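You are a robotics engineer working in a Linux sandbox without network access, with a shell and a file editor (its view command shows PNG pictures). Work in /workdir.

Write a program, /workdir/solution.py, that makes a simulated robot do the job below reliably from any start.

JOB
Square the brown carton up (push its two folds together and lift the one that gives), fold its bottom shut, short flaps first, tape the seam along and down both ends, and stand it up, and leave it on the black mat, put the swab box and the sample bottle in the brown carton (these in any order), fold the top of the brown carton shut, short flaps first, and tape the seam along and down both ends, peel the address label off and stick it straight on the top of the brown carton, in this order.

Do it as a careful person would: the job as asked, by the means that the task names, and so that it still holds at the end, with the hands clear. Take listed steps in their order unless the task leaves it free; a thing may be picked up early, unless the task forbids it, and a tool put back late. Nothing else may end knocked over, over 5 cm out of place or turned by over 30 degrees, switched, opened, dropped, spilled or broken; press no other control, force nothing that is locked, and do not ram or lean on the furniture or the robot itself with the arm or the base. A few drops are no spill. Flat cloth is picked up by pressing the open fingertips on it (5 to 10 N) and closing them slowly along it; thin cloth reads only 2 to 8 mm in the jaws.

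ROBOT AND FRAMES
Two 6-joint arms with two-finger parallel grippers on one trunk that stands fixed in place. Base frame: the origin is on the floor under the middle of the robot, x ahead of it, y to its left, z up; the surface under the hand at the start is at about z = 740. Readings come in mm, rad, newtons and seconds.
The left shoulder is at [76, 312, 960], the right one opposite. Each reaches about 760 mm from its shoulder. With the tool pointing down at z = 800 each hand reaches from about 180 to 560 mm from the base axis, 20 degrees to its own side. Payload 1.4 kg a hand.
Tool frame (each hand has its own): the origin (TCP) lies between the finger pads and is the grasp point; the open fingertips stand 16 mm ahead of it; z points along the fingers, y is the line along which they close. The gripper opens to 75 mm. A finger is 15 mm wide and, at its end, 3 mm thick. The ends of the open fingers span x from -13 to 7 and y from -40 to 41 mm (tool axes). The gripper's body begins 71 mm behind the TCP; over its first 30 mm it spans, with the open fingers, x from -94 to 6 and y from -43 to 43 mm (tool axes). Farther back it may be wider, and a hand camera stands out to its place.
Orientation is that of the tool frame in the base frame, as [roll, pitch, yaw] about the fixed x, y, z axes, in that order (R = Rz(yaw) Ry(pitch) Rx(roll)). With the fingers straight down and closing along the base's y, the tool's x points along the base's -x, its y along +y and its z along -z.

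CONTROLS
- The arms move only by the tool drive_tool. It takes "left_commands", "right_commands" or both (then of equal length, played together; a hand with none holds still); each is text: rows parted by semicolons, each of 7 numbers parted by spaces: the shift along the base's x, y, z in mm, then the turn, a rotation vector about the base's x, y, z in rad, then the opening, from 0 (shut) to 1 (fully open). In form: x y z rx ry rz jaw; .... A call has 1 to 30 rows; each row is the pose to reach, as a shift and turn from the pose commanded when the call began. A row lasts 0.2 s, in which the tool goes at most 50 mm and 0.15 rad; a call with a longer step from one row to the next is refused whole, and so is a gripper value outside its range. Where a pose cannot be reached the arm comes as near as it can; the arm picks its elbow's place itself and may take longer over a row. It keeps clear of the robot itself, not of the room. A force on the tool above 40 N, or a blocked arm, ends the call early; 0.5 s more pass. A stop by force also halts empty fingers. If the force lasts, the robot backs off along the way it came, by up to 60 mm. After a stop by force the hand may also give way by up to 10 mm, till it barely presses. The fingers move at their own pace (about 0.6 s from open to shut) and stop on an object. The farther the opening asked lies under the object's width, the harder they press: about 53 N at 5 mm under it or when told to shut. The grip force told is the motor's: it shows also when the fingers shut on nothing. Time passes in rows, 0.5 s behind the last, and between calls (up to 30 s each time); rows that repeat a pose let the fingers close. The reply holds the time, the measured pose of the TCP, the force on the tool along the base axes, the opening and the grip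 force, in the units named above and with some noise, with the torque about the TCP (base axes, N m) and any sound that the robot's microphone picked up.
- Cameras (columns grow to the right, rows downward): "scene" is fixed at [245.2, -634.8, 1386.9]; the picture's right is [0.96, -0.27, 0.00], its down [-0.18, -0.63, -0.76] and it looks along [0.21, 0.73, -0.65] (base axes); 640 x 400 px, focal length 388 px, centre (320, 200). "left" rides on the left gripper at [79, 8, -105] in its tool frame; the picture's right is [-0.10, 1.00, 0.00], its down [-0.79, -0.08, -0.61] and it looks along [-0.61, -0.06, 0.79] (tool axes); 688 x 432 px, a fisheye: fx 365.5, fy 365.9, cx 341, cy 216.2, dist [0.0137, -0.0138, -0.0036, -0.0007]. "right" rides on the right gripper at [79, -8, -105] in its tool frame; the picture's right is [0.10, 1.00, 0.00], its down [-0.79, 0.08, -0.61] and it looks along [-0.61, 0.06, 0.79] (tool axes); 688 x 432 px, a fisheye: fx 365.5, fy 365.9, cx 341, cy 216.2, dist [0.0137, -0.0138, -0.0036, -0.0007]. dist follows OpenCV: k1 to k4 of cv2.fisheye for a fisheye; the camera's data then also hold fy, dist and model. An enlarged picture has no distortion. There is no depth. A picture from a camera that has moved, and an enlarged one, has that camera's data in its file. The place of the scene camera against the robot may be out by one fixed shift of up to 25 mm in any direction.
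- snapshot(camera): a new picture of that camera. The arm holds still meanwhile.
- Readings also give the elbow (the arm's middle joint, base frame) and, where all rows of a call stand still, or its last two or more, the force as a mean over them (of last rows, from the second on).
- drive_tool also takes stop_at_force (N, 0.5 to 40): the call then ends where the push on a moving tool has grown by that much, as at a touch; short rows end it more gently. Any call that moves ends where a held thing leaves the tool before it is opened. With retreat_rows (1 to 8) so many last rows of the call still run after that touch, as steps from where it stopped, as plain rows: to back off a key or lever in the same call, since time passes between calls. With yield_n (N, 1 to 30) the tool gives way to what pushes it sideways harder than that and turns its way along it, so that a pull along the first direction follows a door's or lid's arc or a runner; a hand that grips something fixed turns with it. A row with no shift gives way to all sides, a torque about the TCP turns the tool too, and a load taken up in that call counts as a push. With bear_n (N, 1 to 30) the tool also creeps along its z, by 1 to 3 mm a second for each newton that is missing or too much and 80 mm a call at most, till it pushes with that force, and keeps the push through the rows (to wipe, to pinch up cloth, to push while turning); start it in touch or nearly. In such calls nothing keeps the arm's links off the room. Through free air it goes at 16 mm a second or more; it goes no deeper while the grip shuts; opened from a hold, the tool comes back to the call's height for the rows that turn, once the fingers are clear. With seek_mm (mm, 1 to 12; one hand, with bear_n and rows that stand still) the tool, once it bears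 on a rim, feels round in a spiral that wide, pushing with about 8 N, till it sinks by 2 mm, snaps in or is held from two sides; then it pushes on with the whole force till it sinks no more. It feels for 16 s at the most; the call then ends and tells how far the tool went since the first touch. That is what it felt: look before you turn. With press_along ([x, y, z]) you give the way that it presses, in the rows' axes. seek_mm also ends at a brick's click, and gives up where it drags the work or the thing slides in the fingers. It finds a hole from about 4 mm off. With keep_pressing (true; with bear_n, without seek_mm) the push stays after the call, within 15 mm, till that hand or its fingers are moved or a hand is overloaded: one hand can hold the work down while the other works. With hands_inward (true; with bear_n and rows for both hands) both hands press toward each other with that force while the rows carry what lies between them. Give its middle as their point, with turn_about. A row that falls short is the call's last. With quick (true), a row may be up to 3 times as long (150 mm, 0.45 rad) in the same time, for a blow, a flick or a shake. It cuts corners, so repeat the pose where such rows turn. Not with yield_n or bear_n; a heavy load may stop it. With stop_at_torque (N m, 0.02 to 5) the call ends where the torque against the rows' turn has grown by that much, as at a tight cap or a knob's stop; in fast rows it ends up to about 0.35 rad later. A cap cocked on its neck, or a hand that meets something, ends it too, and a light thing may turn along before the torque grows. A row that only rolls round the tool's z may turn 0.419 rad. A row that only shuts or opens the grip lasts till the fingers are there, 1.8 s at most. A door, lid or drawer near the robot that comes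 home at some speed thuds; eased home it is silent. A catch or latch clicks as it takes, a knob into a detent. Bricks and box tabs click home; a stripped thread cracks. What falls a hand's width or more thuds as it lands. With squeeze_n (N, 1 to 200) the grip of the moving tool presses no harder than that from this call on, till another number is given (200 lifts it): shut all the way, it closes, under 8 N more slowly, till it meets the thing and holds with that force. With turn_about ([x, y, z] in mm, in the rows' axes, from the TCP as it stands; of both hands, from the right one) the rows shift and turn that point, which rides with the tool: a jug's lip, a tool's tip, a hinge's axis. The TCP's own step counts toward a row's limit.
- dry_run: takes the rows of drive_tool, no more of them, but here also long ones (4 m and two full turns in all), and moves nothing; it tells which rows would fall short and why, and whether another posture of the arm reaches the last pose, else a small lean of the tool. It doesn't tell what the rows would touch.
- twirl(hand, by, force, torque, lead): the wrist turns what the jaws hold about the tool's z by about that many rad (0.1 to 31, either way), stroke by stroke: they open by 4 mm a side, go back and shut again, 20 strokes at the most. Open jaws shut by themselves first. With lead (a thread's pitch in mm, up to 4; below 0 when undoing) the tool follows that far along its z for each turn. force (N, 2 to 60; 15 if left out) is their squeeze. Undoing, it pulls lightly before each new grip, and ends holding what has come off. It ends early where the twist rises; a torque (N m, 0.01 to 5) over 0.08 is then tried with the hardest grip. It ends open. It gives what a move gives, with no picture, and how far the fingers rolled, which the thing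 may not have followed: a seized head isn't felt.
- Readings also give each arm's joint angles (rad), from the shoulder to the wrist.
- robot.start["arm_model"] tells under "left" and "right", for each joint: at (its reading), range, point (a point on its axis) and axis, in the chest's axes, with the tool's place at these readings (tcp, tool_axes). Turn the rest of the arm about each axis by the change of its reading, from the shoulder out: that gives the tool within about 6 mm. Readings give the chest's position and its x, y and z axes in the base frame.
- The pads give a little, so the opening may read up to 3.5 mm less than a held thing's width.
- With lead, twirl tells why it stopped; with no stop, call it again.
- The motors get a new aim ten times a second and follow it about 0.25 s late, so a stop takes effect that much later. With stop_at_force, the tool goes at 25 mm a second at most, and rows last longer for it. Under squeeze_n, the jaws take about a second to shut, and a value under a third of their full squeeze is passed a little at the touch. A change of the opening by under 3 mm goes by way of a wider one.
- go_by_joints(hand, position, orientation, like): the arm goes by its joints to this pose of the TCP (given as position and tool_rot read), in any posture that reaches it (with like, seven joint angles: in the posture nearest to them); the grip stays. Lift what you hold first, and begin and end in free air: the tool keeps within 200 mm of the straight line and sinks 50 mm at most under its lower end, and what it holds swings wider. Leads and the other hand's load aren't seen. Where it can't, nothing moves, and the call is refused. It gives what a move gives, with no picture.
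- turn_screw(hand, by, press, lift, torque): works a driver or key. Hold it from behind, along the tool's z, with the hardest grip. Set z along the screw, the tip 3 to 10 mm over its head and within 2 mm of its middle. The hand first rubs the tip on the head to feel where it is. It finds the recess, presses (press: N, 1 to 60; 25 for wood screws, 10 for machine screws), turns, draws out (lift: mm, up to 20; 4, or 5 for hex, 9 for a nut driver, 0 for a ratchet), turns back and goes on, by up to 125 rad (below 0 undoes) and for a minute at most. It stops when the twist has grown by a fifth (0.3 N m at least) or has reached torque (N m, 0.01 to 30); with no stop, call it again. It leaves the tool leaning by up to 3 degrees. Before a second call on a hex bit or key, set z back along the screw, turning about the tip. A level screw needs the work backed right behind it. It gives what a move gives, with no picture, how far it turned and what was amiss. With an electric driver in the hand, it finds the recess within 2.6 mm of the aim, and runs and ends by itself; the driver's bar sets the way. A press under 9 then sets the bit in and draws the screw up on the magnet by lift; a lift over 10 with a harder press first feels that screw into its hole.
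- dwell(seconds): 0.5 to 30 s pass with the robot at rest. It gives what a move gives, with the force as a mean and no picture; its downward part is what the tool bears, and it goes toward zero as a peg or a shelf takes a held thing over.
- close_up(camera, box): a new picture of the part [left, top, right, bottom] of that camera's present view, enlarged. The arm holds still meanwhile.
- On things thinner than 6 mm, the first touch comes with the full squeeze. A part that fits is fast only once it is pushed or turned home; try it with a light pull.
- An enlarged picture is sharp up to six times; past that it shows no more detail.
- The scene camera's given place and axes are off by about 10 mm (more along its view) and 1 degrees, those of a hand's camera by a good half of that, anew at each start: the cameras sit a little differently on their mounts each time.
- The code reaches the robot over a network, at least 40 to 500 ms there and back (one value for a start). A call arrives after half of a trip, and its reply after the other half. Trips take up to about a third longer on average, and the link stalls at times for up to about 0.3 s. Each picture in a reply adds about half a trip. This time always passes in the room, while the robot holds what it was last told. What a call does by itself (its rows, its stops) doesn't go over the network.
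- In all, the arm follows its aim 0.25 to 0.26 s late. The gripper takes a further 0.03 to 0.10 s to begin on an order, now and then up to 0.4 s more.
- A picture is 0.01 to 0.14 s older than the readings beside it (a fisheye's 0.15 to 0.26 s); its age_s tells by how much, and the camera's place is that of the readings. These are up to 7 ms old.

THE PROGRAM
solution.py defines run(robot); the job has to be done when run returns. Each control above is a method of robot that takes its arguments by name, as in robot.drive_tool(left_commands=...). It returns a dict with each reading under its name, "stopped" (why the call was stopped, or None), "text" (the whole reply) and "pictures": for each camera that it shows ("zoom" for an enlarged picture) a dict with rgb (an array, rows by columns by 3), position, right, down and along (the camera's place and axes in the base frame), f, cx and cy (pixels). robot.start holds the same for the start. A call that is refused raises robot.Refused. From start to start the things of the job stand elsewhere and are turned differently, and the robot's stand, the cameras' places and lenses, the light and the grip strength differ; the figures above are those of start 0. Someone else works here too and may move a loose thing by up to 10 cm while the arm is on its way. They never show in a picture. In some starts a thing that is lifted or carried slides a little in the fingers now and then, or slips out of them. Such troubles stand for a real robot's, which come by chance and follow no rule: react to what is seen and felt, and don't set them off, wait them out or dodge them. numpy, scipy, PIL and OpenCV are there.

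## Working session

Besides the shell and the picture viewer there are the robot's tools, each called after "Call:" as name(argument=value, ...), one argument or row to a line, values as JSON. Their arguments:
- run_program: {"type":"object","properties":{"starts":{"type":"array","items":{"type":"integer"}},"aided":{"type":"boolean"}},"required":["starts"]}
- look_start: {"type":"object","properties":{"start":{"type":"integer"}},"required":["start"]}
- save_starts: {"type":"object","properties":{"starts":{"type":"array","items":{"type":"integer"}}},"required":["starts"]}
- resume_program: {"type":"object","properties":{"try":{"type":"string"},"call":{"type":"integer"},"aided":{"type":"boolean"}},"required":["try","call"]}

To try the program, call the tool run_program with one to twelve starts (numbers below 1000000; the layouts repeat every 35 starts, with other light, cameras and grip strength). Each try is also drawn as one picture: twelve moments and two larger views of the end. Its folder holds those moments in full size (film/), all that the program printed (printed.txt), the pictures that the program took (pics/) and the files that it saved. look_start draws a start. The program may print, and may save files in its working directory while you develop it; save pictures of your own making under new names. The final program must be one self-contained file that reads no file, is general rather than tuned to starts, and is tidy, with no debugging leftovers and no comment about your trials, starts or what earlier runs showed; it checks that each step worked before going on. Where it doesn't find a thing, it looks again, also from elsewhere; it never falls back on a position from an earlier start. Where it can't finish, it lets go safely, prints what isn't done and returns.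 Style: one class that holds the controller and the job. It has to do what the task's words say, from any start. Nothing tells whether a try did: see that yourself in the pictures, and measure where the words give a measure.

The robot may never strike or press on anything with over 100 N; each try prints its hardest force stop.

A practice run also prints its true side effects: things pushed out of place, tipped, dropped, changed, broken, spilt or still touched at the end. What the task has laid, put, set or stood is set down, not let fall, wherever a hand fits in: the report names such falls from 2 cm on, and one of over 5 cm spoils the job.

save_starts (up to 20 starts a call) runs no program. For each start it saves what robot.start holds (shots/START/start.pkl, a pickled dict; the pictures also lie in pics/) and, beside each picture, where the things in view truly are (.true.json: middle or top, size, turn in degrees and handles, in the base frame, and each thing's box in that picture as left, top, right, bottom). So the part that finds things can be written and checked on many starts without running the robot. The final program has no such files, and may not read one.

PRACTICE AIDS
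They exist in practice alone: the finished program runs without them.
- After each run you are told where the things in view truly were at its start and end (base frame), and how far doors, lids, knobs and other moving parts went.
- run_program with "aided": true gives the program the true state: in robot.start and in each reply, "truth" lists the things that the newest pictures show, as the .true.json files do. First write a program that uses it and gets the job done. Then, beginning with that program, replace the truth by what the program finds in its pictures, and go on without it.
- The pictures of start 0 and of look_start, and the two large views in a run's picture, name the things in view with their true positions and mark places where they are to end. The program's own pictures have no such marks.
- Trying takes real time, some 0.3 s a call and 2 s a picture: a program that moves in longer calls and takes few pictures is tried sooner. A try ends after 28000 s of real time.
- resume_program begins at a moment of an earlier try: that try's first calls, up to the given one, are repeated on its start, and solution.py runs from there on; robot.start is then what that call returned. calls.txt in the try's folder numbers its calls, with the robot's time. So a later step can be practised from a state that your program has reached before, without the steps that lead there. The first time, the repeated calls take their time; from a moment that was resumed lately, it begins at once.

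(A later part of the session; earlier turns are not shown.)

Call:
run_program(
  starts=[235,236,237,238,239,240,241,242,243,244,245,246],
  aided=false,
)

```text
start 235: the program ran to its end; ended at 1675 s after 680 calls; force stops 0; side effects: none; picture: runs/113_start235/film.png
truly, at the start (base frame, mm): brown carton middle [453.0, -125.0, 744.0], turned -79.0 degrees; black mat top [485.0, -150.0, 742.0], turned -90.0 degrees; swab box middle [427.0, 145.0, 760.0], turned -136.0 degrees; brown carton inside top [410.0, -133.0, 815.0], turned -79.0 degrees; sample bottle middle [659.0, -56.0, 777.0], turned -168.0 degrees; address label middle [604.0, 120.0, 815.0], turned -102.0 degrees; brown carton back bottom flap middle [396.0, -279.0, 753.0], turned to 0.0 degrees (shut 90.0, open 0.0); brown carton front bottom flap middle [369.0, -141.0, 744.0], turned to 0.0 degrees (shut 90.0, open 0.0); brown carton left bottom flap middle [367.0, -111.0, 750.0], turned to 0.0 degrees (shut 90.0, open 0.0); brown carton right bottom flap middle [405.0, -307.0, 746.0], turned to -0.0 degrees (shut 90.0, open 0.0); brown carton back wall middle [480.0, -262.0, 753.0], turned to 178.0 degrees (shut 90.0, open 0.0); brown carton left wall middle [448.0, -95.0, 750.0], turned to 2.0 degrees (shut 90.0, open 0.0); brown carton right wall middle [486.0, -292.0, 746.0], turned to 2.0 degrees (shut 90.0, open 0.0); brown carton back top flap middle [565.0, -245.0, 753.0], turned to 0.0 degrees (shut 90.0, open 0.0); brown carton left top flap middle [529.0, -79.0, 750.0], turned to 0.0 degrees (shut 90.0, open 0.0); brown carton front top flap middle [538.0, -108.0, 744.0], turned to 0.0 degrees (shut 90.0, open 0.0)
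truly, at the end (base frame, mm): brown carton middle [515.0, -67.0, 794.0], turned -87.0 degrees; black mat top [485.0, -150.0, 742.0], turned -90.0 degrees; address label middle [442.0, -76.0, 847.0], turned -176.0 degrees; brown carton right top flap middle [446.0, -141.0, 840.0], turned to 91.2 degrees (shut 90.0, open 0.0); brown carton right wall middle [450.0, -176.0, 794.0], turned to 87.2 degrees (shut 90.0, open 0.0); brown carton back top flap middle [408.0, -80.0, 845.0], turned to 90.3 degrees (shut 90.0, open 0.0); brown carton back wall middle [372.0, -82.0, 794.0], turned to 92.8 degrees (shut 90.0, open 0.0); brown carton front top flap middle [480.0, -69.0, 845.0], turned to 90.3 degrees (shut 90.0, open 0.0); red tape gun middle [508.0, -438.0, 769.0], turned 9.0 degrees; brown carton left top flap middle [442.0, -9.0, 841.0], turned to 90.0 degrees (shut 90.0, open 0.0); brown carton left wall middle [438.0, 27.0, 794.0], turned to 87.2 degrees (shut 90.0, open 0.0); green tea towel middle [458.0, -626.0, 757.0]
truly, parts that move: brown carton back bottom flap turns from 90 (shut) to 0 (open) degrees: 0 at the start, 0 to 90.3 on the way, 90 at the end; brown carton front bottom flap turns from 90 (shut) to 0 (open) degrees: 0 at the start, 0 to 90.4 on the way, 90 at the end; brown carton left bottom flap turns from 90 (shut) to 0 (open) degrees: 0 at the start, 0 to 148.1 on the way, 89.7 at the end; brown carton right bottom flap turns from 90 (shut) to 0 (open) degrees: -0 at the start, -0 to 150.9 on the way, 89.7 at the end; brown carton back wall turns from 90 (shut) to 0 (open) degrees: 178 at the start, 45 to 178 on the way, 92.8 at the end; brown carton left wall turns from 90 (shut) to 0 (open) degrees: 2 at the start, 2 to 135 on the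 way, 87.2 at the end; brown carton right wall turns from 90 (shut) to 0 (open) degrees: 2 at the start, 2 to 135 on the way, 87.2 at the end; brown carton back top flap turns from 90 (shut) to 0 (open) degrees: 0 at the start, -0.8 to 90.4 on the way, 90.3 at the end
Trouble: the carton does not stay open

start 236: the program ran to its end; ended at 1257 s after 557 calls; force stops 0; side effects: none; picture: runs/113_start236/film.png
truly, at the start (base frame, mm): brown carton middle [343.0, -55.0, 744.0], turned 26.0 degrees; black mat top [335.0, -50.0, 742.0], turned -90.0 degrees; swab box middle [361.0, 213.0, 760.0], turned 72.0 degrees; brown carton inside top [362.0, -96.0, 815.0], turned 26.0 degrees; sample bottle middle [252.0, 272.0, 777.0], turned -164.0 degrees; address label middle [469.0, 233.0, 815.0], turned -91.0 degrees; brown carton left wall middle [315.0, -68.0, 750.0], turned to 2.0 degrees (shut 90.0, open 0.0); brown carton left top flap middle [280.0, 6.0, 750.0], turned to 0.0 degrees (shut 90.0, open 0.0); brown carton front top flap middle [305.0, 22.0, 744.0], turned to 0.0 degrees (shut 90.0, open 0.0); brown carton left bottom flap middle [351.0, -143.0, 750.0], turned to 0.0 degrees (shut 90.0, open 0.0); brown carton front bottom flap middle [380.0, -133.0, 744.0], turned to 0.0 degrees (shut 90.0, open 0.0); brown carton back top flap middle [431.0, 83.0, 753.0], turned to 0.0 degrees (shut 90.0, open 0.0); brown carton back wall middle [469.0, 5.0, 753.0], turned to 178.0 degrees (shut 90.0, open 0.0); brown carton back bottom flap middle [506.0, -73.0, 753.0], turned to 0.0 degrees (shut 90.0, open 0.0); label feeder middle [495.0, 232.0, 777.0], turned -91.0 degrees; red tape gun middle [362.0, -352.0, 769.0], turned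 8.0 degrees
truly, at the end (base frame, mm): brown carton middle [455.0, -70.0, 794.0], turned -91.0 degrees; black mat top [335.0, -50.0, 742.0], turned -90.0 degrees; address label middle [381.0, -75.0, 847.0], turned 178.0 degrees; red tape gun middle [364.0, -354.0, 769.0], turned 7.0 degrees; brown carton right top flap middle [381.0, -138.0, 841.0], turned to 90.0 degrees (shut 90.0, open 0.0); brown carton right wall middle [382.0, -174.0, 794.0], turned to 87.4 degrees (shut 90.0, open 0.0); green tea towel middle [308.0, -526.0, 757.0]; brown carton back top flap middle [347.0, -74.0, 845.0], turned to 90.2 degrees (shut 90.0, open 0.0); brown carton back wall middle [312.0, -74.0, 794.0], turned to 92.6 degrees (shut 90.0, open 0.0); brown carton front top flap middle [420.0, -69.0, 845.0], turned to 90.1 degrees (shut 90.0, open 0.0); label feeder middle [494.0, 232.0, 777.0], turned -91.0 degrees; brown carton left top flap middle [386.0, -6.0, 841.0], turned to 89.9 degrees (shut 90.0, open 0.0); brown carton left wall middle [385.0, 30.0, 794.0], turned to 87.4 degrees (shut 90.0, open 0.0)
truly, parts that move: brown carton left wall turns from 90 (shut) to 0 (open) degrees: 2 at the start, 2 to 135 on the way, 87.4 at the end; brown carton left top flap turns from 90 (shut) to 0 (open) degrees: 0 at the start, -1.2 to 136.4 on the way, 89.9 at the end; brown carton front top flap turns from 90 (shut) to 0 (open) degrees: 0 at the start, -2.4 to 90.4 on the way, 90.1 at the end; brown carton left bottom flap turns from 90 (shut) to 0 (open) degrees: 0 at the start, 0 to 149.8 on the way, 89.7 at the end; brown carton front bottom flap turns from 90 (shut) to 0 (open) degrees: 0 at the start, -2.6 to 90.4 on the way, 90.2 at the end; brown carton back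 top flap turns from 90 (shut) to 0 (open) degrees: 0 at the start, -0.9 to 90.4 on the way, 90.2 at the end; brown carton back wall turns from 90 (shut) to 0 (open) degrees: 178 at the start, 45 to 178 on the way, 92.6 at the end; brown carton back bottom flap turns from 90 (shut) to 0 (open) degrees: 0 at the start, -2.6 to 90.1 on the way, 90 at the end

start 237: the program ran to its end; ended at 1155 s after 549 calls; force stops 0; side effects: none; picture: runs/113_start237/film.png
truly, at the start (base frame, mm): brown carton middle [474.0, -26.0, 744.0], turned -79.0 degrees; black mat top [435.0, -50.0, 742.0], turned -90.0 degrees; swab box middle [466.0, 238.0, 760.0], turned -100.0 degrees; brown carton inside top [431.0, -35.0, 815.0], turned -79.0 degrees; sample bottle middle [342.0, 246.0, 777.0], turned 4.0 degrees; address label middle [560.0, 222.0, 815.0], turned -101.0 degrees; brown carton left bottom flap middle [388.0, -13.0, 750.0], turned to 0.0 degrees (shut 90.0, open 0.0); brown carton front bottom flap middle [390.0, -43.0, 744.0], turned to 0.0 degrees (shut 90.0, open 0.0); brown carton back bottom flap middle [417.0, -180.0, 753.0], turned to 0.0 degrees (shut 90.0, open 0.0); brown carton left wall middle [468.0, 3.0, 750.0], turned to 2.0 degrees (shut 90.0, open 0.0); brown carton back wall middle [502.0, -163.0, 753.0], turned to 178.0 degrees (shut 90.0, open 0.0); brown carton left top flap middle [549.0, 19.0, 750.0], turned to 0.0 degrees (shut 90.0, open 0.0); brown carton front top flap middle [559.0, -9.0, 744.0], turned to 0.0 degrees (shut 90.0, open 0.0); red tape gun middle [464.0, -350.0, 769.0], turned 10.0 degrees; brown carton back top flap middle [586.0, -147.0, 753.0], turned to 0.0 degrees (shut 90.0,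 open 0.0)
truly, at the end (base frame, mm): brown carton middle [521.0, -65.0, 794.0], turned -86.0 degrees; address label middle [452.0, -71.0, 847.0], turned -176.0 degrees; brown carton right top flap middle [454.0, -138.0, 841.0], turned to 90.0 degrees (shut 90.0, open 0.0); brown carton right wall middle [457.0, -174.0, 794.0], turned to 88.6 degrees (shut 90.0, open 0.0); red tape gun middle [460.0, -349.0, 769.0], turned 11.0 degrees; brown carton back top flap middle [414.0, -76.0, 845.0], turned to 90.3 degrees (shut 90.0, open 0.0); brown carton back wall middle [378.0, -79.0, 794.0], turned to 91.4 degrees (shut 90.0, open 0.0); green tea towel middle [408.0, -526.0, 757.0]; brown carton front top flap middle [486.0, -68.0, 845.0], turned to 90.3 degrees (shut 90.0, open 0.0); brown carton left top flap middle [446.0, -6.0, 841.0], turned to 90.0 degrees (shut 90.0, open 0.0); brown carton left wall middle [442.0, 29.0, 794.0], turned to 88.6 degrees (shut 90.0, open 0.0); label feeder middle [586.0, 217.0, 777.0], turned -101.0 degrees
truly, parts that move: brown carton left bottom flap turns from 90 (shut) to 0 (open) degrees: 0 at the start, 0 to 149 on the way, 89.7 at the end; brown carton front bottom flap turns from 90 (shut) to 0 (open) degrees: 0 at the start, 0 to 90.4 on the way, 90 at the end; brown carton back bottom flap turns from 90 (shut) to 0 (open) degrees: 0 at the start, 0 to 90.3 on the way, 90 at the end; brown carton left wall turns from 90 (shut) to 0 (open) degrees: 2 at the start, 2 to 135 on the way, 88.6 at the end; brown carton back wall turns from 90 (shut) to 0 (open) degrees: 178 at the start, 45 to 178 on the way, 91.4 at the end; brown carton left top flap turns from 90 (shut) to 0 (open) degrees: 0 at the start, 0 to 136.4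 on the way, 90 at the end; brown carton front top flap turns from 90 (shut) to 0 (open) degrees: 0 at the start, -0.4 to 90.4 on the way, 90.3 at the end; brown carton back top flap turns from 90 (shut) to 0 (open) degrees: 0 at the start, 0 to 90.4 on the way, 90.3 at the end
Trouble: a move was cut short: stopped in row 8 (left hand): the held thing left the tool; the commanded pose is now the measured one

start 238: the program ran to its end; ended at 1111 s after 511 calls; force stops 0; side effects: none; picture: runs/113_start238/film.png
truly, at the start (base frame, mm): brown carton middle [430.0, 120.0, 744.0], turned -90.0 degrees; black mat top [435.0, 50.0, 742.0], turned -90.0 degrees; swab box middle [359.0, 333.0, 760.0], turned 9.0 degrees; brown carton inside top [385.0, 120.0, 815.0], turned -90.0 degrees; sample bottle middle [486.0, 370.0, 777.0], turned -50.0 degrees; address label middle [590.0, 325.0, 815.0], turned -90.0 degrees; brown carton back bottom flap middle [344.0, -20.0, 753.0], turned to 0.0 degrees (shut 90.0, open 0.0); brown carton right bottom flap middle [348.0, -50.0, 746.0], turned to -0.0 degrees (shut 90.0, open 0.0); brown carton back wall middle [430.0, -20.0, 753.0], turned to 178.0 degrees (shut 90.0, open 0.0); brown carton right wall middle [430.0, -50.0, 746.0], turned to 2.0 degrees (shut 90.0, open 0.0); brown carton front bottom flap middle [344.0, 120.0, 744.0], turned to 0.0 degrees (shut 90.0, open 0.0); brown carton left bottom flap middle [348.0, 150.0, 750.0], turned to 0.0 degrees (shut 90.0, open 0.0); brown carton back top flap middle [516.0, -20.0, 753.0], turned to 0.0 degrees (shut 90.0, open 0.0); brown carton left wall middle [430.0, 150.0, 750.0], turned to 2.0 degrees (shut 90.0, open 0.0); brown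 carton right top flap middle [512.0, -50.0, 746.0], turned to -0.0 degrees (shut 90.0, open 0.0); red tape gun middle [464.0, -246.0, 769.0], turned 10.0 degrees
truly, at the end (base frame, mm): brown carton middle [533.0, -10.0, 794.0], turned -89.0 degrees; black mat top [435.0, 50.0, 742.0], turned -90.0 degrees; address label middle [459.0, -16.0, 847.0], turned -179.0 degrees; green tea towel middle [408.0, -426.0, 757.0]; red tape gun middle [463.0, -249.0, 769.0], turned 10.0 degrees; brown carton right top flap middle [462.0, -80.0, 840.0], turned to 91.3 degrees (shut 90.0, open 0.0); brown carton right wall middle [464.0, -116.0, 794.0], turned to 87.6 degrees (shut 90.0, open 0.0); brown carton left wall middle [459.0, 88.0, 794.0], turned to 87.6 degrees (shut 90.0, open 0.0); brown carton left top flap middle [461.0, 52.0, 841.0], turned to 90.0 degrees (shut 90.0, open 0.0); red cloth middle [377.0, -612.0, 757.0]; brown carton back top flap middle [425.0, -18.0, 845.0], turned to 90.3 degrees (shut 90.0, open 0.0); brown carton back wall middle [390.0, -19.0, 794.0], turned to 92.4 degrees (shut 90.0, open 0.0); brown carton front top flap middle [497.0, -11.0, 845.0], turned to 90.3 degrees (shut 90.0, open 0.0); label feeder middle [616.0, 325.0, 777.0], turned -90.0 degrees
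truly, parts that move: brown carton back bottom flap turns from 90 (shut) to 0 (open) degrees: 0 at the start, 0 to 90.3 on the way, 90 at the end; brown carton right bottom flap turns from 90 (shut) to 0 (open) degrees: -0 at the start, -0 to 152.6 on the way, 89.7 at the end; brown carton back wall turns from 90 (shut) to 0 (open) degrees: 178 at the start, 45 to 178 on the way, 92.4 at the end; brown carton right wall turns from 90 (shut) to 0 (open) degrees: 2 at the start, 2 to 135 on the way, 87.6 at the end; brown carton front bottom flap turns from 90 (shut) to 0 (open) degrees: 0 at the start, 0 to 90.4 on the way, 90 at the end; brown carton left bottom flap turns from 90 (shut) to 0 (open) degrees: 0 at the start, 0 to 150.2 on the way, 89.7 at the end; brown carton back top flap turns from 90 (shut) to 0 (open) degrees: 0 at the start, 0 to 90.4 on the way, 90.3 at the end; brown carton left wall turns from 90 (shut) to 0 (open) degrees: 2 at the start, 2 to 135 on the way, 87.6 at the end

start 239: the program ran to its end; ended at 1151 s after 526 calls; force stops 0; side effects: none; picture: runs/113_start239/film.png
truly, at the start (base frame, mm): brown carton middle [396.0, 10.0, 744.0], turned -107.0 degrees; black mat top [385.0, -50.0, 742.0], turned -90.0 degrees; swab box middle [442.0, 225.0, 760.0], turned -18.0 degrees; brown carton inside top [354.0, 23.0, 815.0], turned -107.0 degrees; sample bottle middle [315.0, 227.0, 777.0], turned -132.0 degrees; address label middle [554.0, 223.0, 815.0], turned -88.0 degrees; brown carton back bottom flap middle [272.0, -98.0, 753.0], turned to 0.0 degrees (shut 90.0, open 0.0); brown carton right bottom flap middle [267.0, -128.0, 746.0], turned to -0.0 degrees (shut 90.0, open 0.0); brown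 carton front bottom flap middle [314.0, 35.0, 744.0], turned to 0.0 degrees (shut 90.0, open 0.0); brown carton back wall middle [355.0, -124.0, 753.0], turned to 178.0 degrees (shut 90.0, open 0.0); brown carton left bottom flap middle [326.0, 63.0, 750.0], turned to 0.0 degrees (shut 90.0, open 0.0); brown carton right wall middle [346.0, -153.0, 746.0], turned to 2.0 degrees (shut 90.0, open 0.0); brown carton left wall middle [405.0, 39.0, 750.0], turned to 2.0 degrees (shut 90.0, open 0.0); brown carton back top flap middle [437.0, -149.0, 753.0], turned to 0.0 degrees (shut 90.0, open 0.0); brown carton right top flap middle [425.0, -177.0, 746.0], turned to -0.0 degrees (shut 90.0, open 0.0); brown carton front top flap middle [479.0, -16.0, 744.0], turned to 0.0 degrees (shut 90.0, open 0.0)
truly, at the end (base frame, mm): brown carton middle [505.0, -69.0, 794.0], turned -91.0 degrees; black mat top [385.0, -50.0, 742.0], turned -90.0 degrees; address label middle [432.0, -70.0, 847.0], turned 178.0 degrees; red tape gun middle [425.0, -349.0, 769.0], turned 14.0 degrees; brown carton right top flap middle [431.0, -135.0, 840.0], turned to 91.3 degrees (shut 90.0, open 0.0); brown carton right wall middle [431.0, -170.0, 794.0], turned to 88.4 degrees (shut 90.0, open 0.0); green tea towel middle [358.0, -526.0, 757.0]; brown carton back top flap middle [397.0, -70.0, 845.0], turned to 90.3 degrees (shut 90.0, open 0.0); brown carton back wall middle [361.0, -69.0, 794.0], turned to 91.6 degrees (shut 90.0, open 0.0); brown carton front top flap middle [469.0, -68.0, 845.0], turned to 90.3 degrees (shut 90.0, open 0.0); brown carton left wall middle [436.0, 33.0, 794.0], turned to 88.4 degrees (shut 90.0, open 0.0); brown carton left top flap middle [436.0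, -3.0, 841.0], turned to 90.0 degrees (shut 90.0, open 0.0); label feeder middle [580.0, 223.0, 777.0], turned -88.0 degrees
truly, parts that move: brown carton back bottom flap turns from 90 (shut) to 0 (open) degrees: 0 at the start, 0 to 90.3 on the way, 90 at the end; brown carton right bottom flap turns from 90 (shut) to 0 (open) degrees: -0 at the start, -0 to 151.6 on the way, 89.7 at the end; brown carton front bottom flap turns from 90 (shut) to 0 (open) degrees: 0 at the start, 0 to 90.4 on the way, 90 at the end; brown carton back wall turns from 90 (shut) to 0 (open) degrees: 178 at the start, 45 to 178 on the way, 91.6 at the end; brown carton left bottom flap turns from 90 (shut) to 0 (open) degrees: 0 at the start, 0 to 149.8 on the way, 89.7 at the end; brown carton right wall turns from 90 (shut) to 0 (open) degrees: 2 at the start, 2 to 135 on the way, 88.4 at the end; brown carton left wall turns from 90 (shut) to 0 (open) degrees: 2 at the start, 2 to 135 on the way, 88.4 at the end; brown carton back top flap turns from 90 (shut) to 0 (open) degrees: 0 at the start, -0.8 to 90.5 on the way, 90.3 at the end

start 240: the program ran to its end; ended at 1291 s after 576 calls; force stops 0; side effects: none; picture: runs/113_start240/film.png
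truly, at the start (base frame, mm): brown carton middle [461.0, -11.0, 744.0], turned -104.0 degrees; black mat top [435.0, -50.0, 742.0], turned -90.0 degrees; swab box middle [462.0, 241.0, 760.0], turned 83.0 degrees; brown carton inside top [418.0, -1.0, 815.0], turned -104.0 degrees; sample bottle middle [314.0, 211.0, 777.0], turned -89.0 degrees; address label middle [565.0, 225.0, 815.0], turned -98.0 degrees; brown carton back bottom flap middle [344.0, -127.0, 753.0], turned to 0.0 degrees (shut 90.0, open 0.0); brown carton right bottom flap middle [341.0, -157.0, 746.0], turned to -0.0 degrees (shut 90.0, open 0.0); brown carton front bottom flap middle [377.0, 9.0, 744.0], turned to 0.0 degrees (shut 90.0, open 0.0); brown carton left bottom flap middle [388.0, 38.0, 750.0], turned to 0.0 degrees (shut 90.0, open 0.0); brown carton back wall middle [428.0, -147.0, 753.0], turned to 178.0 degrees (shut 90.0, open 0.0); brown carton right wall middle [421.0, -177.0, 746.0], turned to 2.0 degrees (shut 90.0, open 0.0); brown carton left wall middle [468.0, 18.0, 750.0], turned to 2.0 degrees (shut 90.0, open 0.0); label feeder middle [591.0, 221.0, 777.0], turned -98.0 degrees; brown carton back top flap middle [512.0, -168.0, 753.0], turned to 0.0 degrees (shut 90.0, open 0.0); brown carton right top flap middle [501.0, -196.0, 746.0], turned to -0.0 degrees (shut 90.0, open 0.0)
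truly, at the end (base frame, mm): brown carton middle [529.0, -71.0, 794.0], turned -85.0 degrees; address label middle [458.0, -81.0, 847.0], turned -175.0 degrees; brown carton right top flap middle [462.0, -144.0, 841.0], turned to 90.4 degrees (shut 90.0, open 0.0); brown carton right wall middle [465.0, -180.0, 794.0], turned to 88.5 degrees (shut 90.0, open 0.0); brown carton back top flap middle [421.0, -83.0, 845.0], turned to 90.3 degrees (shut 90.0, open 0.0); brown carton back wall middle [386.0, -86.0, 794.0], turned to 91.5 degrees (shut 90.0, open 0.0); green tea towel middle [408.0, -526.0, 757.0]; red tape gun middle [492.0, -348.0, 769.0], turned 16.0 degrees; brown carton front top flap middle [493.0, -74.0, 845.0], turned to 90.3 degrees (shut 90.0, open 0.0); brown carton left top flap middle [453.0, -12.0, 841.0], turned to 90.0 degrees (shut 90.0, open 0.0); brown carton left wall middle [449.0, 23.0, 794.0], turned to 88.5 degrees (shut 90.0, open 0.0); label feeder middle [591.0, 221.0, 777.0], turned -98.0 degrees
truly, parts that move: brown carton back bottom flap turns from 90 (shut) to 0 (open) degrees: 0 at the start, 0 to 90.3 on the way, 90 at the end; brown carton right bottom flap turns from 90 (shut) to 0 (open) degrees: -0 at the start, -0 to 150.8 on the way, 89.7 at the end; brown carton front bottom flap turns from 90 (shut) to 0 (open) degrees: 0 at the start, 0 to 90.4 on the way, 90 at the end; brown carton left bottom flap turns from 90 (shut) to 0 (open) degrees: 0 at the start, 0 to 150 on the way, 89.7 at the end; brown carton back wall turns from 90 (shut) to 0 (open) degrees: 178 at the start, 45 to 178 on the way, 91.5 at the end; brown carton right wall turns from 90 (shut) to 0 (open) degrees: 2 at the start, 2 to 135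 on the way, 88.5 at the end; brown carton left wall turns from 90 (shut) to 0 (open) degrees: 2 at the start, 2 to 135 on the way, 88.5 at the end; brown carton back top flap turns from 90 (shut) to 0 (open) degrees: 0 at the start, -1.3 to 90.4 on the way, 90.3 at the end
Trouble: the tape does not cover the seam and both ends

start 241: the program ran to its end; ended at 1574 s after 702 calls; force stops 0; side effects: none; picture: runs/113_start241/film.png
truly, at the start (base frame, mm): brown carton middle [325.0, 64.0, 744.0], turned -89.0 degrees; black mat top [335.0, 50.0, 742.0], turned -90.0 degrees; swab box middle [420.0, 348.0, 760.0], turned -89.0 degrees; brown carton inside top [281.0, 63.0, 815.0], turned -89.0 degrees; sample bottle middle [231.0, 352.0, 777.0], turned -145.0 degrees; address label middle [519.0, 306.0, 815.0], turned -81.0 degrees; brown carton back bottom flap middle [242.0, -78.0, 753.0], turned to 0.0 degrees (shut 90.0, open 0.0); brown carton back wall middle [329.0, -76.0, 753.0], turned to 178.0 degrees (shut 90.0, open 0.0); brown carton front bottom flap middle [239.0, 62.0, 744.0], turned to 0.0 degrees (shut 90.0, open 0.0); brown carton right bottom flap middle [247.0, -108.0, 746.0], turned to -0.0 degrees (shut 90.0, open 0.0); brown carton right wall middle [329.0, -106.0, 746.0], turned to 2.0 degrees (shut 90.0, open 0.0); brown carton left bottom flap middle [242.0, 92.0, 750.0], turned to 0.0 degrees (shut 90.0, open 0.0); brown carton left wall middle [324.0, 94.0, 750.0], turned to 2.0 degrees (shut 90.0, open 0.0); brown carton back top flap middle [415.0, -74.0, 753.0], turned to 0.0 degrees (shut 90.0, open 0.0); brown carton front top flap middle [411.0, 66.0, 744.0], turned to 0.0 degrees (shut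 90.0, open 0.0); brown carton left top flap middle [407.0, 96.0, 750.0], turned to 0.0 degrees (shut 90.0, open 0.0)
truly, at the end (base frame, mm): brown carton middle [454.0, -13.0, 794.0], turned -90.0 degrees; black mat top [335.0, 50.0, 742.0], turned -90.0 degrees; address label middle [380.0, -18.0, 847.0], turned 180.0 degrees; green tea towel middle [308.0, -426.0, 757.0]; red tape gun middle [365.0, -250.0, 769.0], turned 15.0 degrees; brown carton right top flap middle [381.0, -83.0, 841.0], turned to 89.9 degrees (shut 90.0, open 0.0); brown carton right wall middle [383.0, -118.0, 794.0], turned to 87.3 degrees (shut 90.0, open 0.0); brown carton left wall middle [382.0, 85.0, 794.0], turned to 87.3 degrees (shut 90.0, open 0.0); brown carton left top flap middle [384.0, 50.0, 841.0], turned to 89.9 degrees (shut 90.0, open 0.0); brown carton back top flap middle [346.0, -20.0, 845.0], turned to 90.3 degrees (shut 90.0, open 0.0); red cloth middle [277.0, -612.0, 757.0]; brown carton back wall middle [311.0, -20.0, 794.0], turned to 92.7 degrees (shut 90.0, open 0.0); label feeder middle [545.0, 310.0, 777.0], turned -81.0 degrees; brown carton front top flap middle [419.0, -13.0, 845.0], turned to 90.3 degrees (shut 90.0, open 0.0); blue cloth middle [434.0, -589.0, 757.0]; short divider middle [533.0, -570.0, 771.0], turned -90.0 degrees
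truly, parts that move: brown carton back bottom flap turns from 90 (shut) to 0 (open) degrees: 0 at the start, 0 to 90.3 on the way, 90 at the end; brown carton back wall turns from 90 (shut) to 0 (open) degrees: 178 at the start, 45 to 178 on the way, 92.7 at the end; brown carton front bottom flap turns from 90 (shut) to 0 (open) degrees: 0 at the start, 0 to 90.4 on the way, 90 at the end; brown carton right bottom flap turns from 90 (shut) to 0 (open) degrees: -0 at the start, -0 to 149.6 on the way, 89.7 at the end; brown carton right wall turns from 90 (shut) to 0 (open) degrees: 2 at the start, 2 to 135 on the way, 87.3 at the end; brown carton left bottom flap turns from 90 (shut) to 0 (open) degrees: 0 at the start, 0 to 150 on the way, 89.7 at the end; brown carton left wall turns from 90 (shut) to 0 (open) degrees: 2 at the start, 2 to 135 on the way, 87.3 at the end; brown carton back top flap turns from 90 (shut) to 0 (open) degrees: 0 at the start, -0.5 to 90.4 on the way, 90.3 at the end
Trouble: the tape does not stick
Trouble: a move was cut short: out of reach

start 242: the program ran to its end; ended at 1084 s after 508 calls; force stops 0; side effects: none; picture: runs/113_start242/film.png
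truly, at the start (base frame, mm): brown carton middle [480.0, 70.0, 744.0], turned -90.0 degrees; black mat top [485.0, 0.0, 742.0], turned -90.0 degrees; swab box middle [470.0, 242.0, 760.0], turned -171.0 degrees; brown carton inside top [435.0, 70.0, 815.0], turned -90.0 degrees; sample bottle middle [677.0, 172.0, 777.0], turned -76.0 degrees; address label middle [640.0, 275.0, 815.0], turned -90.0 degrees; brown carton back bottom flap middle [394.0, -70.0, 753.0], turned to 0.0 degrees (shut 90.0, open 0.0); brown carton right bottom flap middle [398.0, -100.0, 746.0], turned to -0.0 degrees (shut 90.0, open 0.0); brown carton left bottom flap middle [398.0, 100.0, 750.0], turned to 0.0 degrees (shut 90.0, open 0.0); brown carton front bottom flap middle [394.0, 70.0, 744.0], turned to 0.0 degrees (shut 90.0, open 0.0); brown carton back wall middle [480.0, -70.0, 753.0], turned to 178.0 degrees (shut 90.0, open 0.0); brown carton right wall middle [480.0, -100.0, 746.0], turned to 2.0 degrees (shut 90.0, open 0.0); brown carton left wall middle [480.0, 100.0, 750.0], turned to 2.0 degrees (shut 90.0, open 0.0); brown carton back top flap middle [566.0, -70.0, 753.0], turned to 0.0 degrees (shut 90.0, open 0.0); brown carton left top flap middle [562.0, 100.0, 750.0], turned to 0.0 degrees (shut 90.0, open 0.0); brown carton front top flap middle [566.0, 70.0, 744.0], turned to 0.0 degrees (shut 90.0, open 0.0)
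truly, at the end (base frame, mm): brown carton middle [515.0, -50.0, 794.0], turned -85.0 degrees; address label middle [444.0, -60.0, 847.0], turned -175.0 degrees; brown carton right top flap middle [449.0, -124.0, 840.0], turned to 91.7 degrees (shut 90.0, open 0.0); brown carton right wall middle [453.0, -159.0, 794.0], turned to 88.4 degrees (shut 90.0, open 0.0); brown carton back top flap middle [408.0, -63.0, 845.0], turned to 90.4 degrees (shut 90.0, open 0.0); brown carton back wall middle [373.0, -66.0, 794.0], turned to 91.6 degrees (shut 90.0, open 0.0); green tea towel middle [458.0, -476.0, 757.0]; red tape gun middle [513.0, -297.0, 769.0], turned 10.0 degrees; brown carton front top flap middle [480.0, -53.0, 845.0], turned to 90.3 degrees (shut 90.0, open 0.0); brown carton left wall middle [435.0, 44.0, 794.0], turned to 88.4 degrees (shut 90.0, open 0.0); brown carton left top flap middle [439.0, 8.0, 841.0], turned to 90.1 degrees (shut 90.0, open 0.0)
truly, parts that move: brown carton back bottom flap turns from 90 (shut) to 0 (open) degrees: 0 at the start, 0 to 90.4 on the way, 90 at the end; brown carton right bottom flap turns from 90 (shut) to 0 (open) degrees: -0 at the start, -0 to 151 on the way, 89.7 at the end; brown carton left bottom flap turns from 90 (shut) to 0 (open) degrees: 0 at the start, 0 to 152.1 on the way, 89.7 at the end; brown carton front bottom flap turns from 90 (shut) to 0 (open) degrees: 0 at the start, 0 to 90.4 on the way, 90 at the end; brown carton back wall turns from 90 (shut) to 0 (open) degrees: 178 at the start, 45 to 178 on the way, 91.6 at the end; brown carton right wall turns from 90 (shut) to 0 (open) degrees: 2 at the start, 2 to 135 on the way, 88.4 at the end; brown carton left wall turns from 90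 (shut) to 0 (open) degrees: 2 at the start, 2 to 135 on the way, 88.4 at the end; brown carton back top flap turns from 90 (shut) to 0 (open) degrees: 0 at the start, -0.3 to 90.4 on the way, 90.4 at the end
Trouble: a move was cut short: stopped in row 2 (left hand): the held thing left the tool; the commanded pose is now the measured one

start 243: the program ran to its end; ended at 1118 s after 475 calls; force stops 0; side effects: none; picture: runs/113_start243/film.png
truly, at the start (base frame, mm): brown carton middle [480.0, -30.0, 744.0], turned -90.0 degrees; black mat top [485.0, -100.0, 742.0], turned -90.0 degrees; swab box middle [502.0, 192.0, 760.0], turned -168.0 degrees; brown carton inside top [435.0, -30.0, 815.0], turned -90.0 degrees; sample bottle middle [380.0, 238.0, 777.0], turned -66.0 degrees; address label middle [640.0, 175.0, 815.0], turned -90.0 degrees; brown carton back bottom flap middle [394.0, -170.0, 753.0], turned to 0.0 degrees (shut 90.0, open 0.0); brown carton right bottom flap middle [398.0, -200.0, 746.0], turned to -0.0 degrees (shut 90.0, open 0.0); brown carton front bottom flap middle [394.0, -30.0, 744.0], turned to 0.0 degrees (shut 90.0, open 0.0); brown carton left bottom flap middle [398.0, 0.0, 750.0], turned to 0.0 degrees (shut 90.0, open 0.0); brown carton back wall middle [480.0, -170.0, 753.0], turned to 178.0 degrees (shut 90.0, open 0.0); brown carton right wall middle [480.0, -200.0, 746.0], turned to 2.0 degrees (shut 90.0, open 0.0); brown carton left wall middle [480.0, 0.0, 750.0], turned to 2.0 degrees (shut 90.0, open 0.0); brown carton back top flap middle [566.0, -170.0, 753.0], turned to 0.0 degrees (shut 90.0, open 0.0); brown carton right top flap middle [562.0, -200.0, 746.0], turned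 to -0.0 degrees (shut 90.0, open 0.0); brown carton front top flap middle [566.0, -30.0, 744.0], turned to 0.0 degrees (shut 90.0, open 0.0)
truly, at the end (base frame, mm): brown carton middle [536.0, -62.0, 794.0], turned -87.0 degrees; address label middle [466.0, -72.0, 847.0], turned -177.0 degrees; brown carton right top flap middle [466.0, -135.0, 840.0], turned to 91.7 degrees (shut 90.0, open 0.0); brown carton right wall middle [469.0, -171.0, 794.0], turned to 87.3 degrees (shut 90.0, open 0.0); brown carton back top flap middle [429.0, -74.0, 845.0], turned to 90.3 degrees (shut 90.0, open 0.0); brown carton back wall middle [393.0, -75.0, 794.0], turned to 92.7 degrees (shut 90.0, open 0.0); red tape gun middle [510.0, -396.0, 769.0], turned 10.0 degrees; brown carton front top flap middle [501.0, -64.0, 845.0], turned to 90.3 degrees (shut 90.0, open 0.0); green tea towel middle [458.0, -576.0, 757.0]; brown carton left wall middle [460.0, 33.0, 794.0], turned to 87.3 degrees (shut 90.0, open 0.0); brown carton left top flap middle [463.0, -3.0, 841.0], turned to 90.0 degrees (shut 90.0, open 0.0)
truly, parts that move: brown carton back bottom flap turns from 90 (shut) to 0 (open) degrees: 0 at the start, 0 to 90.3 on the way, 90 at the end; brown carton right bottom flap turns from 90 (shut) to 0 (open) degrees: -0 at the start, -0 to 150.1 on the way, 89.7 at the end; brown carton front bottom flap turns from 90 (shut) to 0 (open) degrees: 0 at the start, 0 to 90.4 on the way, 90 at the end; brown carton left bottom flap turns from 90 (shut) to 0 (open) degrees: 0 at the start, 0 to 149.9 on the way, 89.7 at the end; brown carton back wall turns from 90 (shut) to 0 (open) degrees: 178 at the start, 45 to 178 on the way, 92.7 at the end; brown carton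 right wall turns from 90 (shut) to 0 (open) degrees: 2 at the start, 2 to 135 on the way, 87.3 at the end; brown carton left wall turns from 90 (shut) to 0 (open) degrees: 2 at the start, 2 to 135 on the way, 87.3 at the end; brown carton back top flap turns from 90 (shut) to 0 (open) degrees: 0 at the start, 0 to 90.4 on the way, 90.3 at the end

start 244: the program ran to its end; ended at 1150 s after 521 calls; force stops 0; side effects: none; picture: runs/113_start244/film.png
truly, at the start (base frame, mm): black mat top [485.0, 50.0, 742.0], turned -90.0 degrees; swab box middle [510.0, 328.0, 760.0], turned 146.0 degrees; brown carton inside top [496.0, 139.0, 815.0], turned -97.0 degrees; sample bottle middle [389.0, 319.0, 777.0], turned -112.0 degrees; address label middle [635.0, 328.0, 815.0], turned -87.0 degrees; brown carton back bottom flap middle [438.0, 5.0, 753.0], turned to 0.0 degrees (shut 90.0, open 0.0); brown carton right bottom flap middle [438.0, -25.0, 746.0], turned to -0.0 degrees (shut 90.0, open 0.0); brown carton left bottom flap middle [462.0, 174.0, 750.0], turned to 0.0 degrees (shut 90.0, open 0.0); brown carton front bottom flap middle [454.0, 144.0, 744.0], turned to 0.0 degrees (shut 90.0, open 0.0); brown carton back wall middle [524.0, -5.0, 753.0], turned to 178.0 degrees (shut 90.0, open 0.0); brown carton right wall middle [520.0, -35.0, 746.0], turned to 2.0 degrees (shut 90.0, open 0.0); brown carton left wall middle [544.0, 164.0, 750.0], turned to 2.0 degrees (shut 90.0, open 0.0); brown carton right top flap middle [602.0, -44.0, 746.0], turned to -0.0 degrees (shut 90.0, open 0.0); brown carton back top flap middle [609.0, -15.0, 753.0], turned to 0.0 degrees (shut 90.0, open 0.0); label feeder middle [661.0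, 329.0, 777.0], turned -87.0 degrees; brown carton left top flap middle [626.0, 154.0, 750.0], turned to 0.0 degrees (shut 90.0, open 0.0)
truly, at the end (base frame, mm): brown carton middle [540.0, -11.0, 794.0], turned -89.0 degrees; address label middle [468.0, -20.0, 847.0], turned -180.0 degrees; green tea towel middle [458.0, -426.0, 757.0]; brown carton right top flap middle [468.0, -81.0, 841.0], turned to 90.0 degrees (shut 90.0, open 0.0); brown carton right wall middle [470.0, -117.0, 794.0], turned to 87.2 degrees (shut 90.0, open 0.0); brown carton left wall middle [466.0, 87.0, 794.0], turned to 87.2 degrees (shut 90.0, open 0.0); red tape gun middle [520.0, -269.0, 769.0], turned 6.0 degrees; brown carton left top flap middle [469.0, 51.0, 841.0], turned to 90.0 degrees (shut 90.0, open 0.0); brown carton back top flap middle [432.0, -19.0, 845.0], turned to 90.3 degrees (shut 90.0, open 0.0); brown carton back wall middle [397.0, -20.0, 794.0], turned to 92.8 degrees (shut 90.0, open 0.0); red cloth middle [427.0, -612.0, 757.0]; brown carton front top flap middle [504.0, -11.0, 845.0], turned to 90.3 degrees (shut 90.0, open 0.0)
truly, parts that move: brown carton back bottom flap turns from 90 (shut) to 0 (open) degrees: 0 at the start, -1.5 to 90.3 on the way, 90 at the end; brown carton right bottom flap turns from 90 (shut) to 0 (open) degrees: -0 at the start, -0.1 to 151.1 on the way, 89.7 at the end; brown carton left bottom flap turns from 90 (shut) to 0 (open) degrees: 0 at the start, -0.9 to 150.7 on the way, 89.7 at the end; brown carton front bottom flap turns from 90 (shut) to 0 (open) degrees: 0 at the start, -1.5 to 90.4 on the way, 90 at the end; brown carton back wall turns from 90 (shut) to 0 (open) degrees: 178 at the start, 45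 to 178 on the way, 92.8 at the end; brown carton right wall turns from 90 (shut) to 0 (open) degrees: 2 at the start, 2 to 135 on the way, 87.2 at the end; brown carton left wall turns from 90 (shut) to 0 (open) degrees: 2 at the start, 2 to 135 on the way, 87.2 at the end; brown carton right top flap turns from 90 (shut) to 0 (open) degrees: -0 at the start, -0 to 147.4 on the way, 90 at the end

start 245: the program ran to its end; ended at 1106 s after 522 calls; force stops 0; side effects: none; picture: runs/113_start245/film.png
truly, at the start (base frame, mm): brown carton middle [382.0, -87.0, 744.0], turned -94.0 degrees; black mat top [435.0, -50.0, 742.0], turned -90.0 degrees; swab box middle [465.0, 234.0, 760.0], turned 28.0 degrees; brown carton inside top [338.0, -84.0, 815.0], turned -94.0 degrees; sample bottle middle [322.0, 204.0, 777.0], turned -44.0 degrees; address label middle [591.0, 230.0, 815.0], turned -86.0 degrees; brown carton left bottom flap middle [302.0, -51.0, 750.0], turned to 0.0 degrees (shut 90.0, open 0.0); brown carton front bottom flap middle [296.0, -81.0, 744.0], turned to 0.0 degrees (shut 90.0, open 0.0); brown carton left wall middle [384.0, -57.0, 750.0], turned to 2.0 degrees (shut 90.0, open 0.0); brown carton back bottom flap middle [287.0, -221.0, 753.0], turned to 0.0 degrees (shut 90.0, open 0.0); brown carton back wall middle [373.0, -226.0, 753.0], turned to 178.0 degrees (shut 90.0, open 0.0); brown carton left top flap middle [467.0, -62.0, 750.0], turned to 0.0 degrees (shut 90.0, open 0.0); brown carton front top flap middle [469.0, -92.0, 744.0], turned to 0.0 degrees (shut 90.0, open 0.0); brown carton back top flap middle [460.0, -232.0, 753.0], turned to 0.0 degrees (shut 90.0, open 0.0)
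truly, at the end (base frame, mm): brown carton middle [521.0, -84.0, 794.0], turned -85.0 degrees; address label middle [447.0, -94.0, 847.0], turned -172.0 degrees; brown carton right top flap middle [455.0, -158.0, 841.0], turned to 90.9 degrees (shut 90.0, open 0.0); brown carton back top flap middle [414.0, -98.0, 845.0], turned to 90.4 degrees (shut 90.0, open 0.0); brown carton right wall middle [459.0, -194.0, 794.0], turned to 88.3 degrees (shut 90.0, open 0.0); brown carton back wall middle [378.0, -101.0, 794.0], turned to 91.7 degrees (shut 90.0, open 0.0); green tea towel middle [408.0, -526.0, 757.0]; red tape gun middle [510.0, -380.0, 769.0], turned 1.0 degrees; brown carton front top flap middle [485.0, -87.0, 845.0], turned to 90.2 degrees (shut 90.0, open 0.0); brown carton left top flap middle [444.0, -26.0, 841.0], turned to 90.0 degrees (shut 90.0, open 0.0); brown carton left wall middle [440.0, 9.0, 794.0], turned to 88.3 degrees (shut 90.0, open 0.0)
truly, parts that move: brown carton left bottom flap turns from 90 (shut) to 0 (open) degrees: 0 at the start, 0 to 151.9 on the way, 89.7 at the end; brown carton front bottom flap turns from 90 (shut) to 0 (open) degrees: 0 at the start, 0 to 90.4 on the way, 90 at the end; brown carton left wall turns from 90 (shut) to 0 (open) degrees: 2 at the start, 2 to 135 on the way, 88.3 at the end; brown carton back bottom flap turns from 90 (shut) to 0 (open) degrees: 0 at the start, 0 to 90.3 on the way, 90 at the end; brown carton back wall turns from 90 (shut) to 0 (open) degrees: 178 at the start, 45 to 178 on the way, 91.7 at the end; brown carton left top flap turns from 90 (shut) to 0 (open) degrees: 0 at the start, -1.5 to 136.4 on the way, 90 at the end; brown carton front top flap turns from 90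 (shut) to 0 (open) degrees: 0 at the start, -1.9 to 90.4 on the way, 90.2 at the end; brown carton back top flap turns from 90 (shut) to 0 (open) degrees: 0 at the start, -0.4 to 90.4 on the way, 90.4 at the end

start 246: the program ran to its end; ended at 1071 s after 502 calls; force stops 0; side effects: none; picture: runs/113_start246/film.png
truly, at the start (base frame, mm): brown carton middle [370.0, -5.0, 744.0], turned -90.0 degrees; black mat top [435.0, -50.0, 742.0], turned -90.0 degrees; swab box middle [481.0, 223.0, 760.0], turned -66.0 degrees; brown carton inside top [325.0, -5.0, 815.0], turned -90.0 degrees; sample bottle middle [388.0, 245.0, 777.0], turned 81.0 degrees; address label middle [606.0, 228.0, 815.0], turned -96.0 degrees; brown carton back bottom flap middle [283.0, -145.0, 753.0], turned to 0.0 degrees (shut 90.0, open 0.0); brown carton back wall middle [370.0, -145.0, 753.0], turned to 178.0 degrees (shut 90.0, open 0.0); brown carton front bottom flap middle [283.0, -5.0, 744.0], turned to 0.0 degrees (shut 90.0, open 0.0); brown carton left bottom flap middle [287.0, 25.0, 750.0], turned to 0.0 degrees (shut 90.0, open 0.0); brown carton left wall middle [370.0, 25.0, 750.0], turned to 2.0 degrees (shut 90.0, open 0.0); brown carton back top flap middle [456.0, -145.0, 753.0], turned to 0.0 degrees (shut 90.0, open 0.0); brown carton front top flap middle [456.0, -5.0, 744.0], turned to 0.0 degrees (shut 90.0, open 0.0); brown carton left top flap middle [452.0, 25.0, 750.0], turned to 0.0 degrees (shut 90.0, open 0.0); label feeder middle [632.0, 226.0, 777.0], turned -96.0 degrees; red tape gun middle [474.0, -350.0, 769.0], turned 12.0 degrees
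truly, at the end (base frame, mm): brown carton middle [513.0, -66.0, 794.0], turned -87.0 degrees; address label middle [439.0, -77.0, 847.0], turned -176.0 degrees; brown carton right top flap middle [444.0, -140.0, 841.0], turned to 90.4 degrees (shut 90.0, open 0.0); brown carton right wall middle [447.0, -175.0, 794.0], turned to 87.2 degrees (shut 90.0, open 0.0); brown carton back top flap middle [405.0, -79.0, 845.0], turned to 90.3 degrees (shut 90.0, open 0.0); brown carton back wall middle [370.0, -81.0, 794.0], turned to 92.8 degrees (shut 90.0, open 0.0); red tape gun middle [478.0, -354.0, 769.0], turned 11.0 degrees; green tea towel middle [408.0, -526.0, 757.0]; brown carton front top flap middle [477.0, -68.0, 845.0], turned to 90.2 degrees (shut 90.0, open 0.0); brown carton left top flap middle [439.0, -8.0, 841.0], turned to 90.0 degrees (shut 90.0, open 0.0); brown carton left wall middle [435.0, 28.0, 794.0], turned to 87.2 degrees (shut 90.0, open 0.0)
truly, parts that move: brown carton back bottom flap turns from 90 (shut) to 0 (open) degrees: 0 at the start, 0 to 90.3 on the way, 90 at the end; brown carton back wall turns from 90 (shut) to 0 (open) degrees: 178 at the start, 45 to 178 on the way, 92.8 at the end; brown carton front bottom flap turns from 90 (shut) to 0 (open) degrees: 0 at the start, 0 to 90.4 on the way, 90 at the end; brown carton left bottom flap turns from 90 (shut) to 0 (open) degrees: 0 at the start, 0 to 149.5 on the way, 89.7 at the end; brown carton left wall turns from 90 (shut) to 0 (open) degrees: 2 at the start, 2 to 135 on the way, 87.2 at the end; brown carton back top flap turns from 90 (shut) to 0 (open) degrees: 0 at the start, 0 to 90.4 on the way, 90.3 at the end; brown carton front top flap turns from 90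 (shut) to 0 (open) degrees: 0 at the start, -0.7 to 90.4 on the way, 90.2 at the end; brown carton left top flap turns from 90 (shut) to 0 (open) degrees: 0 at the start, -0.3 to 136.4 on the way, 90 at the end
Trouble: a move was cut short: stopped in row 3 (left hand): the held thing left the tool; the commanded pose is now the measured one
```

```bash
cd /workdir; python3 dev/ends.py 113; cp view/a.png view/ends113.png; python3 dev/inside.py 113; cp view/a.png view/inside113.png; cat dev/ends.py dev/inside.py; ls dev
```

```text
import sys,glob,json,cv2,numpy as np,re
def crop(f,size=(300,230),z=810):
    im=cv2.imread(f); j=json.load(open(f[:-4]+'.json'))
    R=np.c_[j['right'],j['down'],j['along']]; p=np.array(j['position'])
    # aim: where the ray 22 deg above centre (toward the fingers' opposite) meets the carton: use brown centroid instead
    b,g,r=[np.log(x.astype('f4')+2) for x in cv2.split(cv2.GaussianBlur(im,(0,0),2))]
    m=((r-b)>0.36)&((r-b)<0.95)&(r>3.9)
    n,lab,st,ce=cv2.connectedComponentsWithStats(cv2.morphologyEx(m.astype('u1'),cv2.MORPH_CLOSE,np.ones((15,15))))
    k=1+np.argmax(st[1:,4]/(1+(np.hypot(ce[1:,0]-341,ce[1:,1]-150)/150)**2))
    c=ce[k]; v=np.array([(c[0]-j['cx'])/j['f'],(c[1]-j['cy'])/j['f']]); th=np.linalg.norm(v)
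    d=R@np.r_[np.sin(th)*v/(th+1e-9),np.cos(th)]
    rt=np.cross(d,[0,0,1]); rt/=np.linalg.norm(rt); dn=np.cross(d,rt)
    N=R.T@np.c_[rt,dn,d]; F=390
    K=np.array([[j['f'],0,j['cx']],[0,j['fy'],j['cy']],[0,0,1]])
    m1,m2=cv2.fisheye.initUndistortRectifyMap(K,np.array(j['dist'],float),N.T,np.array([[F,0,size[0]/2],[0,F,size[1]/2],[0,0,1]]),size,cv2.CV_32FC1)
    o=cv2.remap(im,m1,m2,cv2.INTER_CUBIC)
    cv2.putText(o,f.split('/')[1][4:]+' '+f.split('/')[-1][:-4],(3,14),0,.45,(0,255,255),1,cv2.LINE_AA); return o
def pics(d): return sorted(glob.glob(d+'/pics/*.png'),key=lambda f:int(f.split('/')[-1].split('_')[0]))
if __name__=='__main__':
    ims=[crop(f) for d in sorted(glob.glob('runs/%s_*'%sys.argv[1])) for f in pics(d)[-2:]]
    while len(ims)%6: ims.append(ims[0]*0)
    cv2.imwrite('view/a.png',np.vstack([np.hstack(ims[i:i+6]) for i in range(0,len(ims),6)]))
import sys; sys.path.insert(0,'dev')
from ends import *
ims=[]
for d in sorted(glob.glob('runs/%s_*'%sys.argv[1])):
    P=pics(d); best=None; bottom=None
    for i,f in enumerate(P):
        j=json.load(open(f[:-4]+'.json')); im=cv2.imread(f)
        b,g,r=[np.log(x.astype('f4')+2) for x in cv2.split(cv2.GaussianBlur(im,(0,0),1.2))]
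        c=np.s_[20:260,220:460]
        if 'left' in f and j['position'][2]>1070 and j['position'][1]<130 and j['along'][2]<-0.75 and ((g-r)[c]>0.25).sum()>150 and ((b-g)[c]>0.3).sum()>60 and 'left' in P[i-1]: best=f
    ims.append(crop(best) if best else np.zeros((230,300,3),'u1'))
while len(ims)%6: ims.append(ims[0]*0)
cv2.imwrite('view/a.png',np.vstack([np.hstack(ims[i:i+6]) for i in range(0,len(ims),6)]))
__pycache__
cal1.py
cal2.py
crop.py
ends.py
fitk.py
geo.py
gunev.py
gunfit.py
guntest.py
hold1.py
hold2.py
insev.py
inside.py
lay.py
ld.py
lib.py
lint.py
mock.py
mont.py
p1.py
p2.py
p3.py
p4.py
q1.py
q2.py
q3.py
q4.py
q5.py
q6.py
reach.py
rect.py
replay.py
resurvey.py
s1.py
s2.py
s3.py
s4.py
s5.py
s6.py
s7.py
s8.py
sheet.py
shots.py
strip.py
sub.py
t1.py
t2.py
t3.py
t4.py
t5.py
t6.py
tapeev.py
vis.py
```

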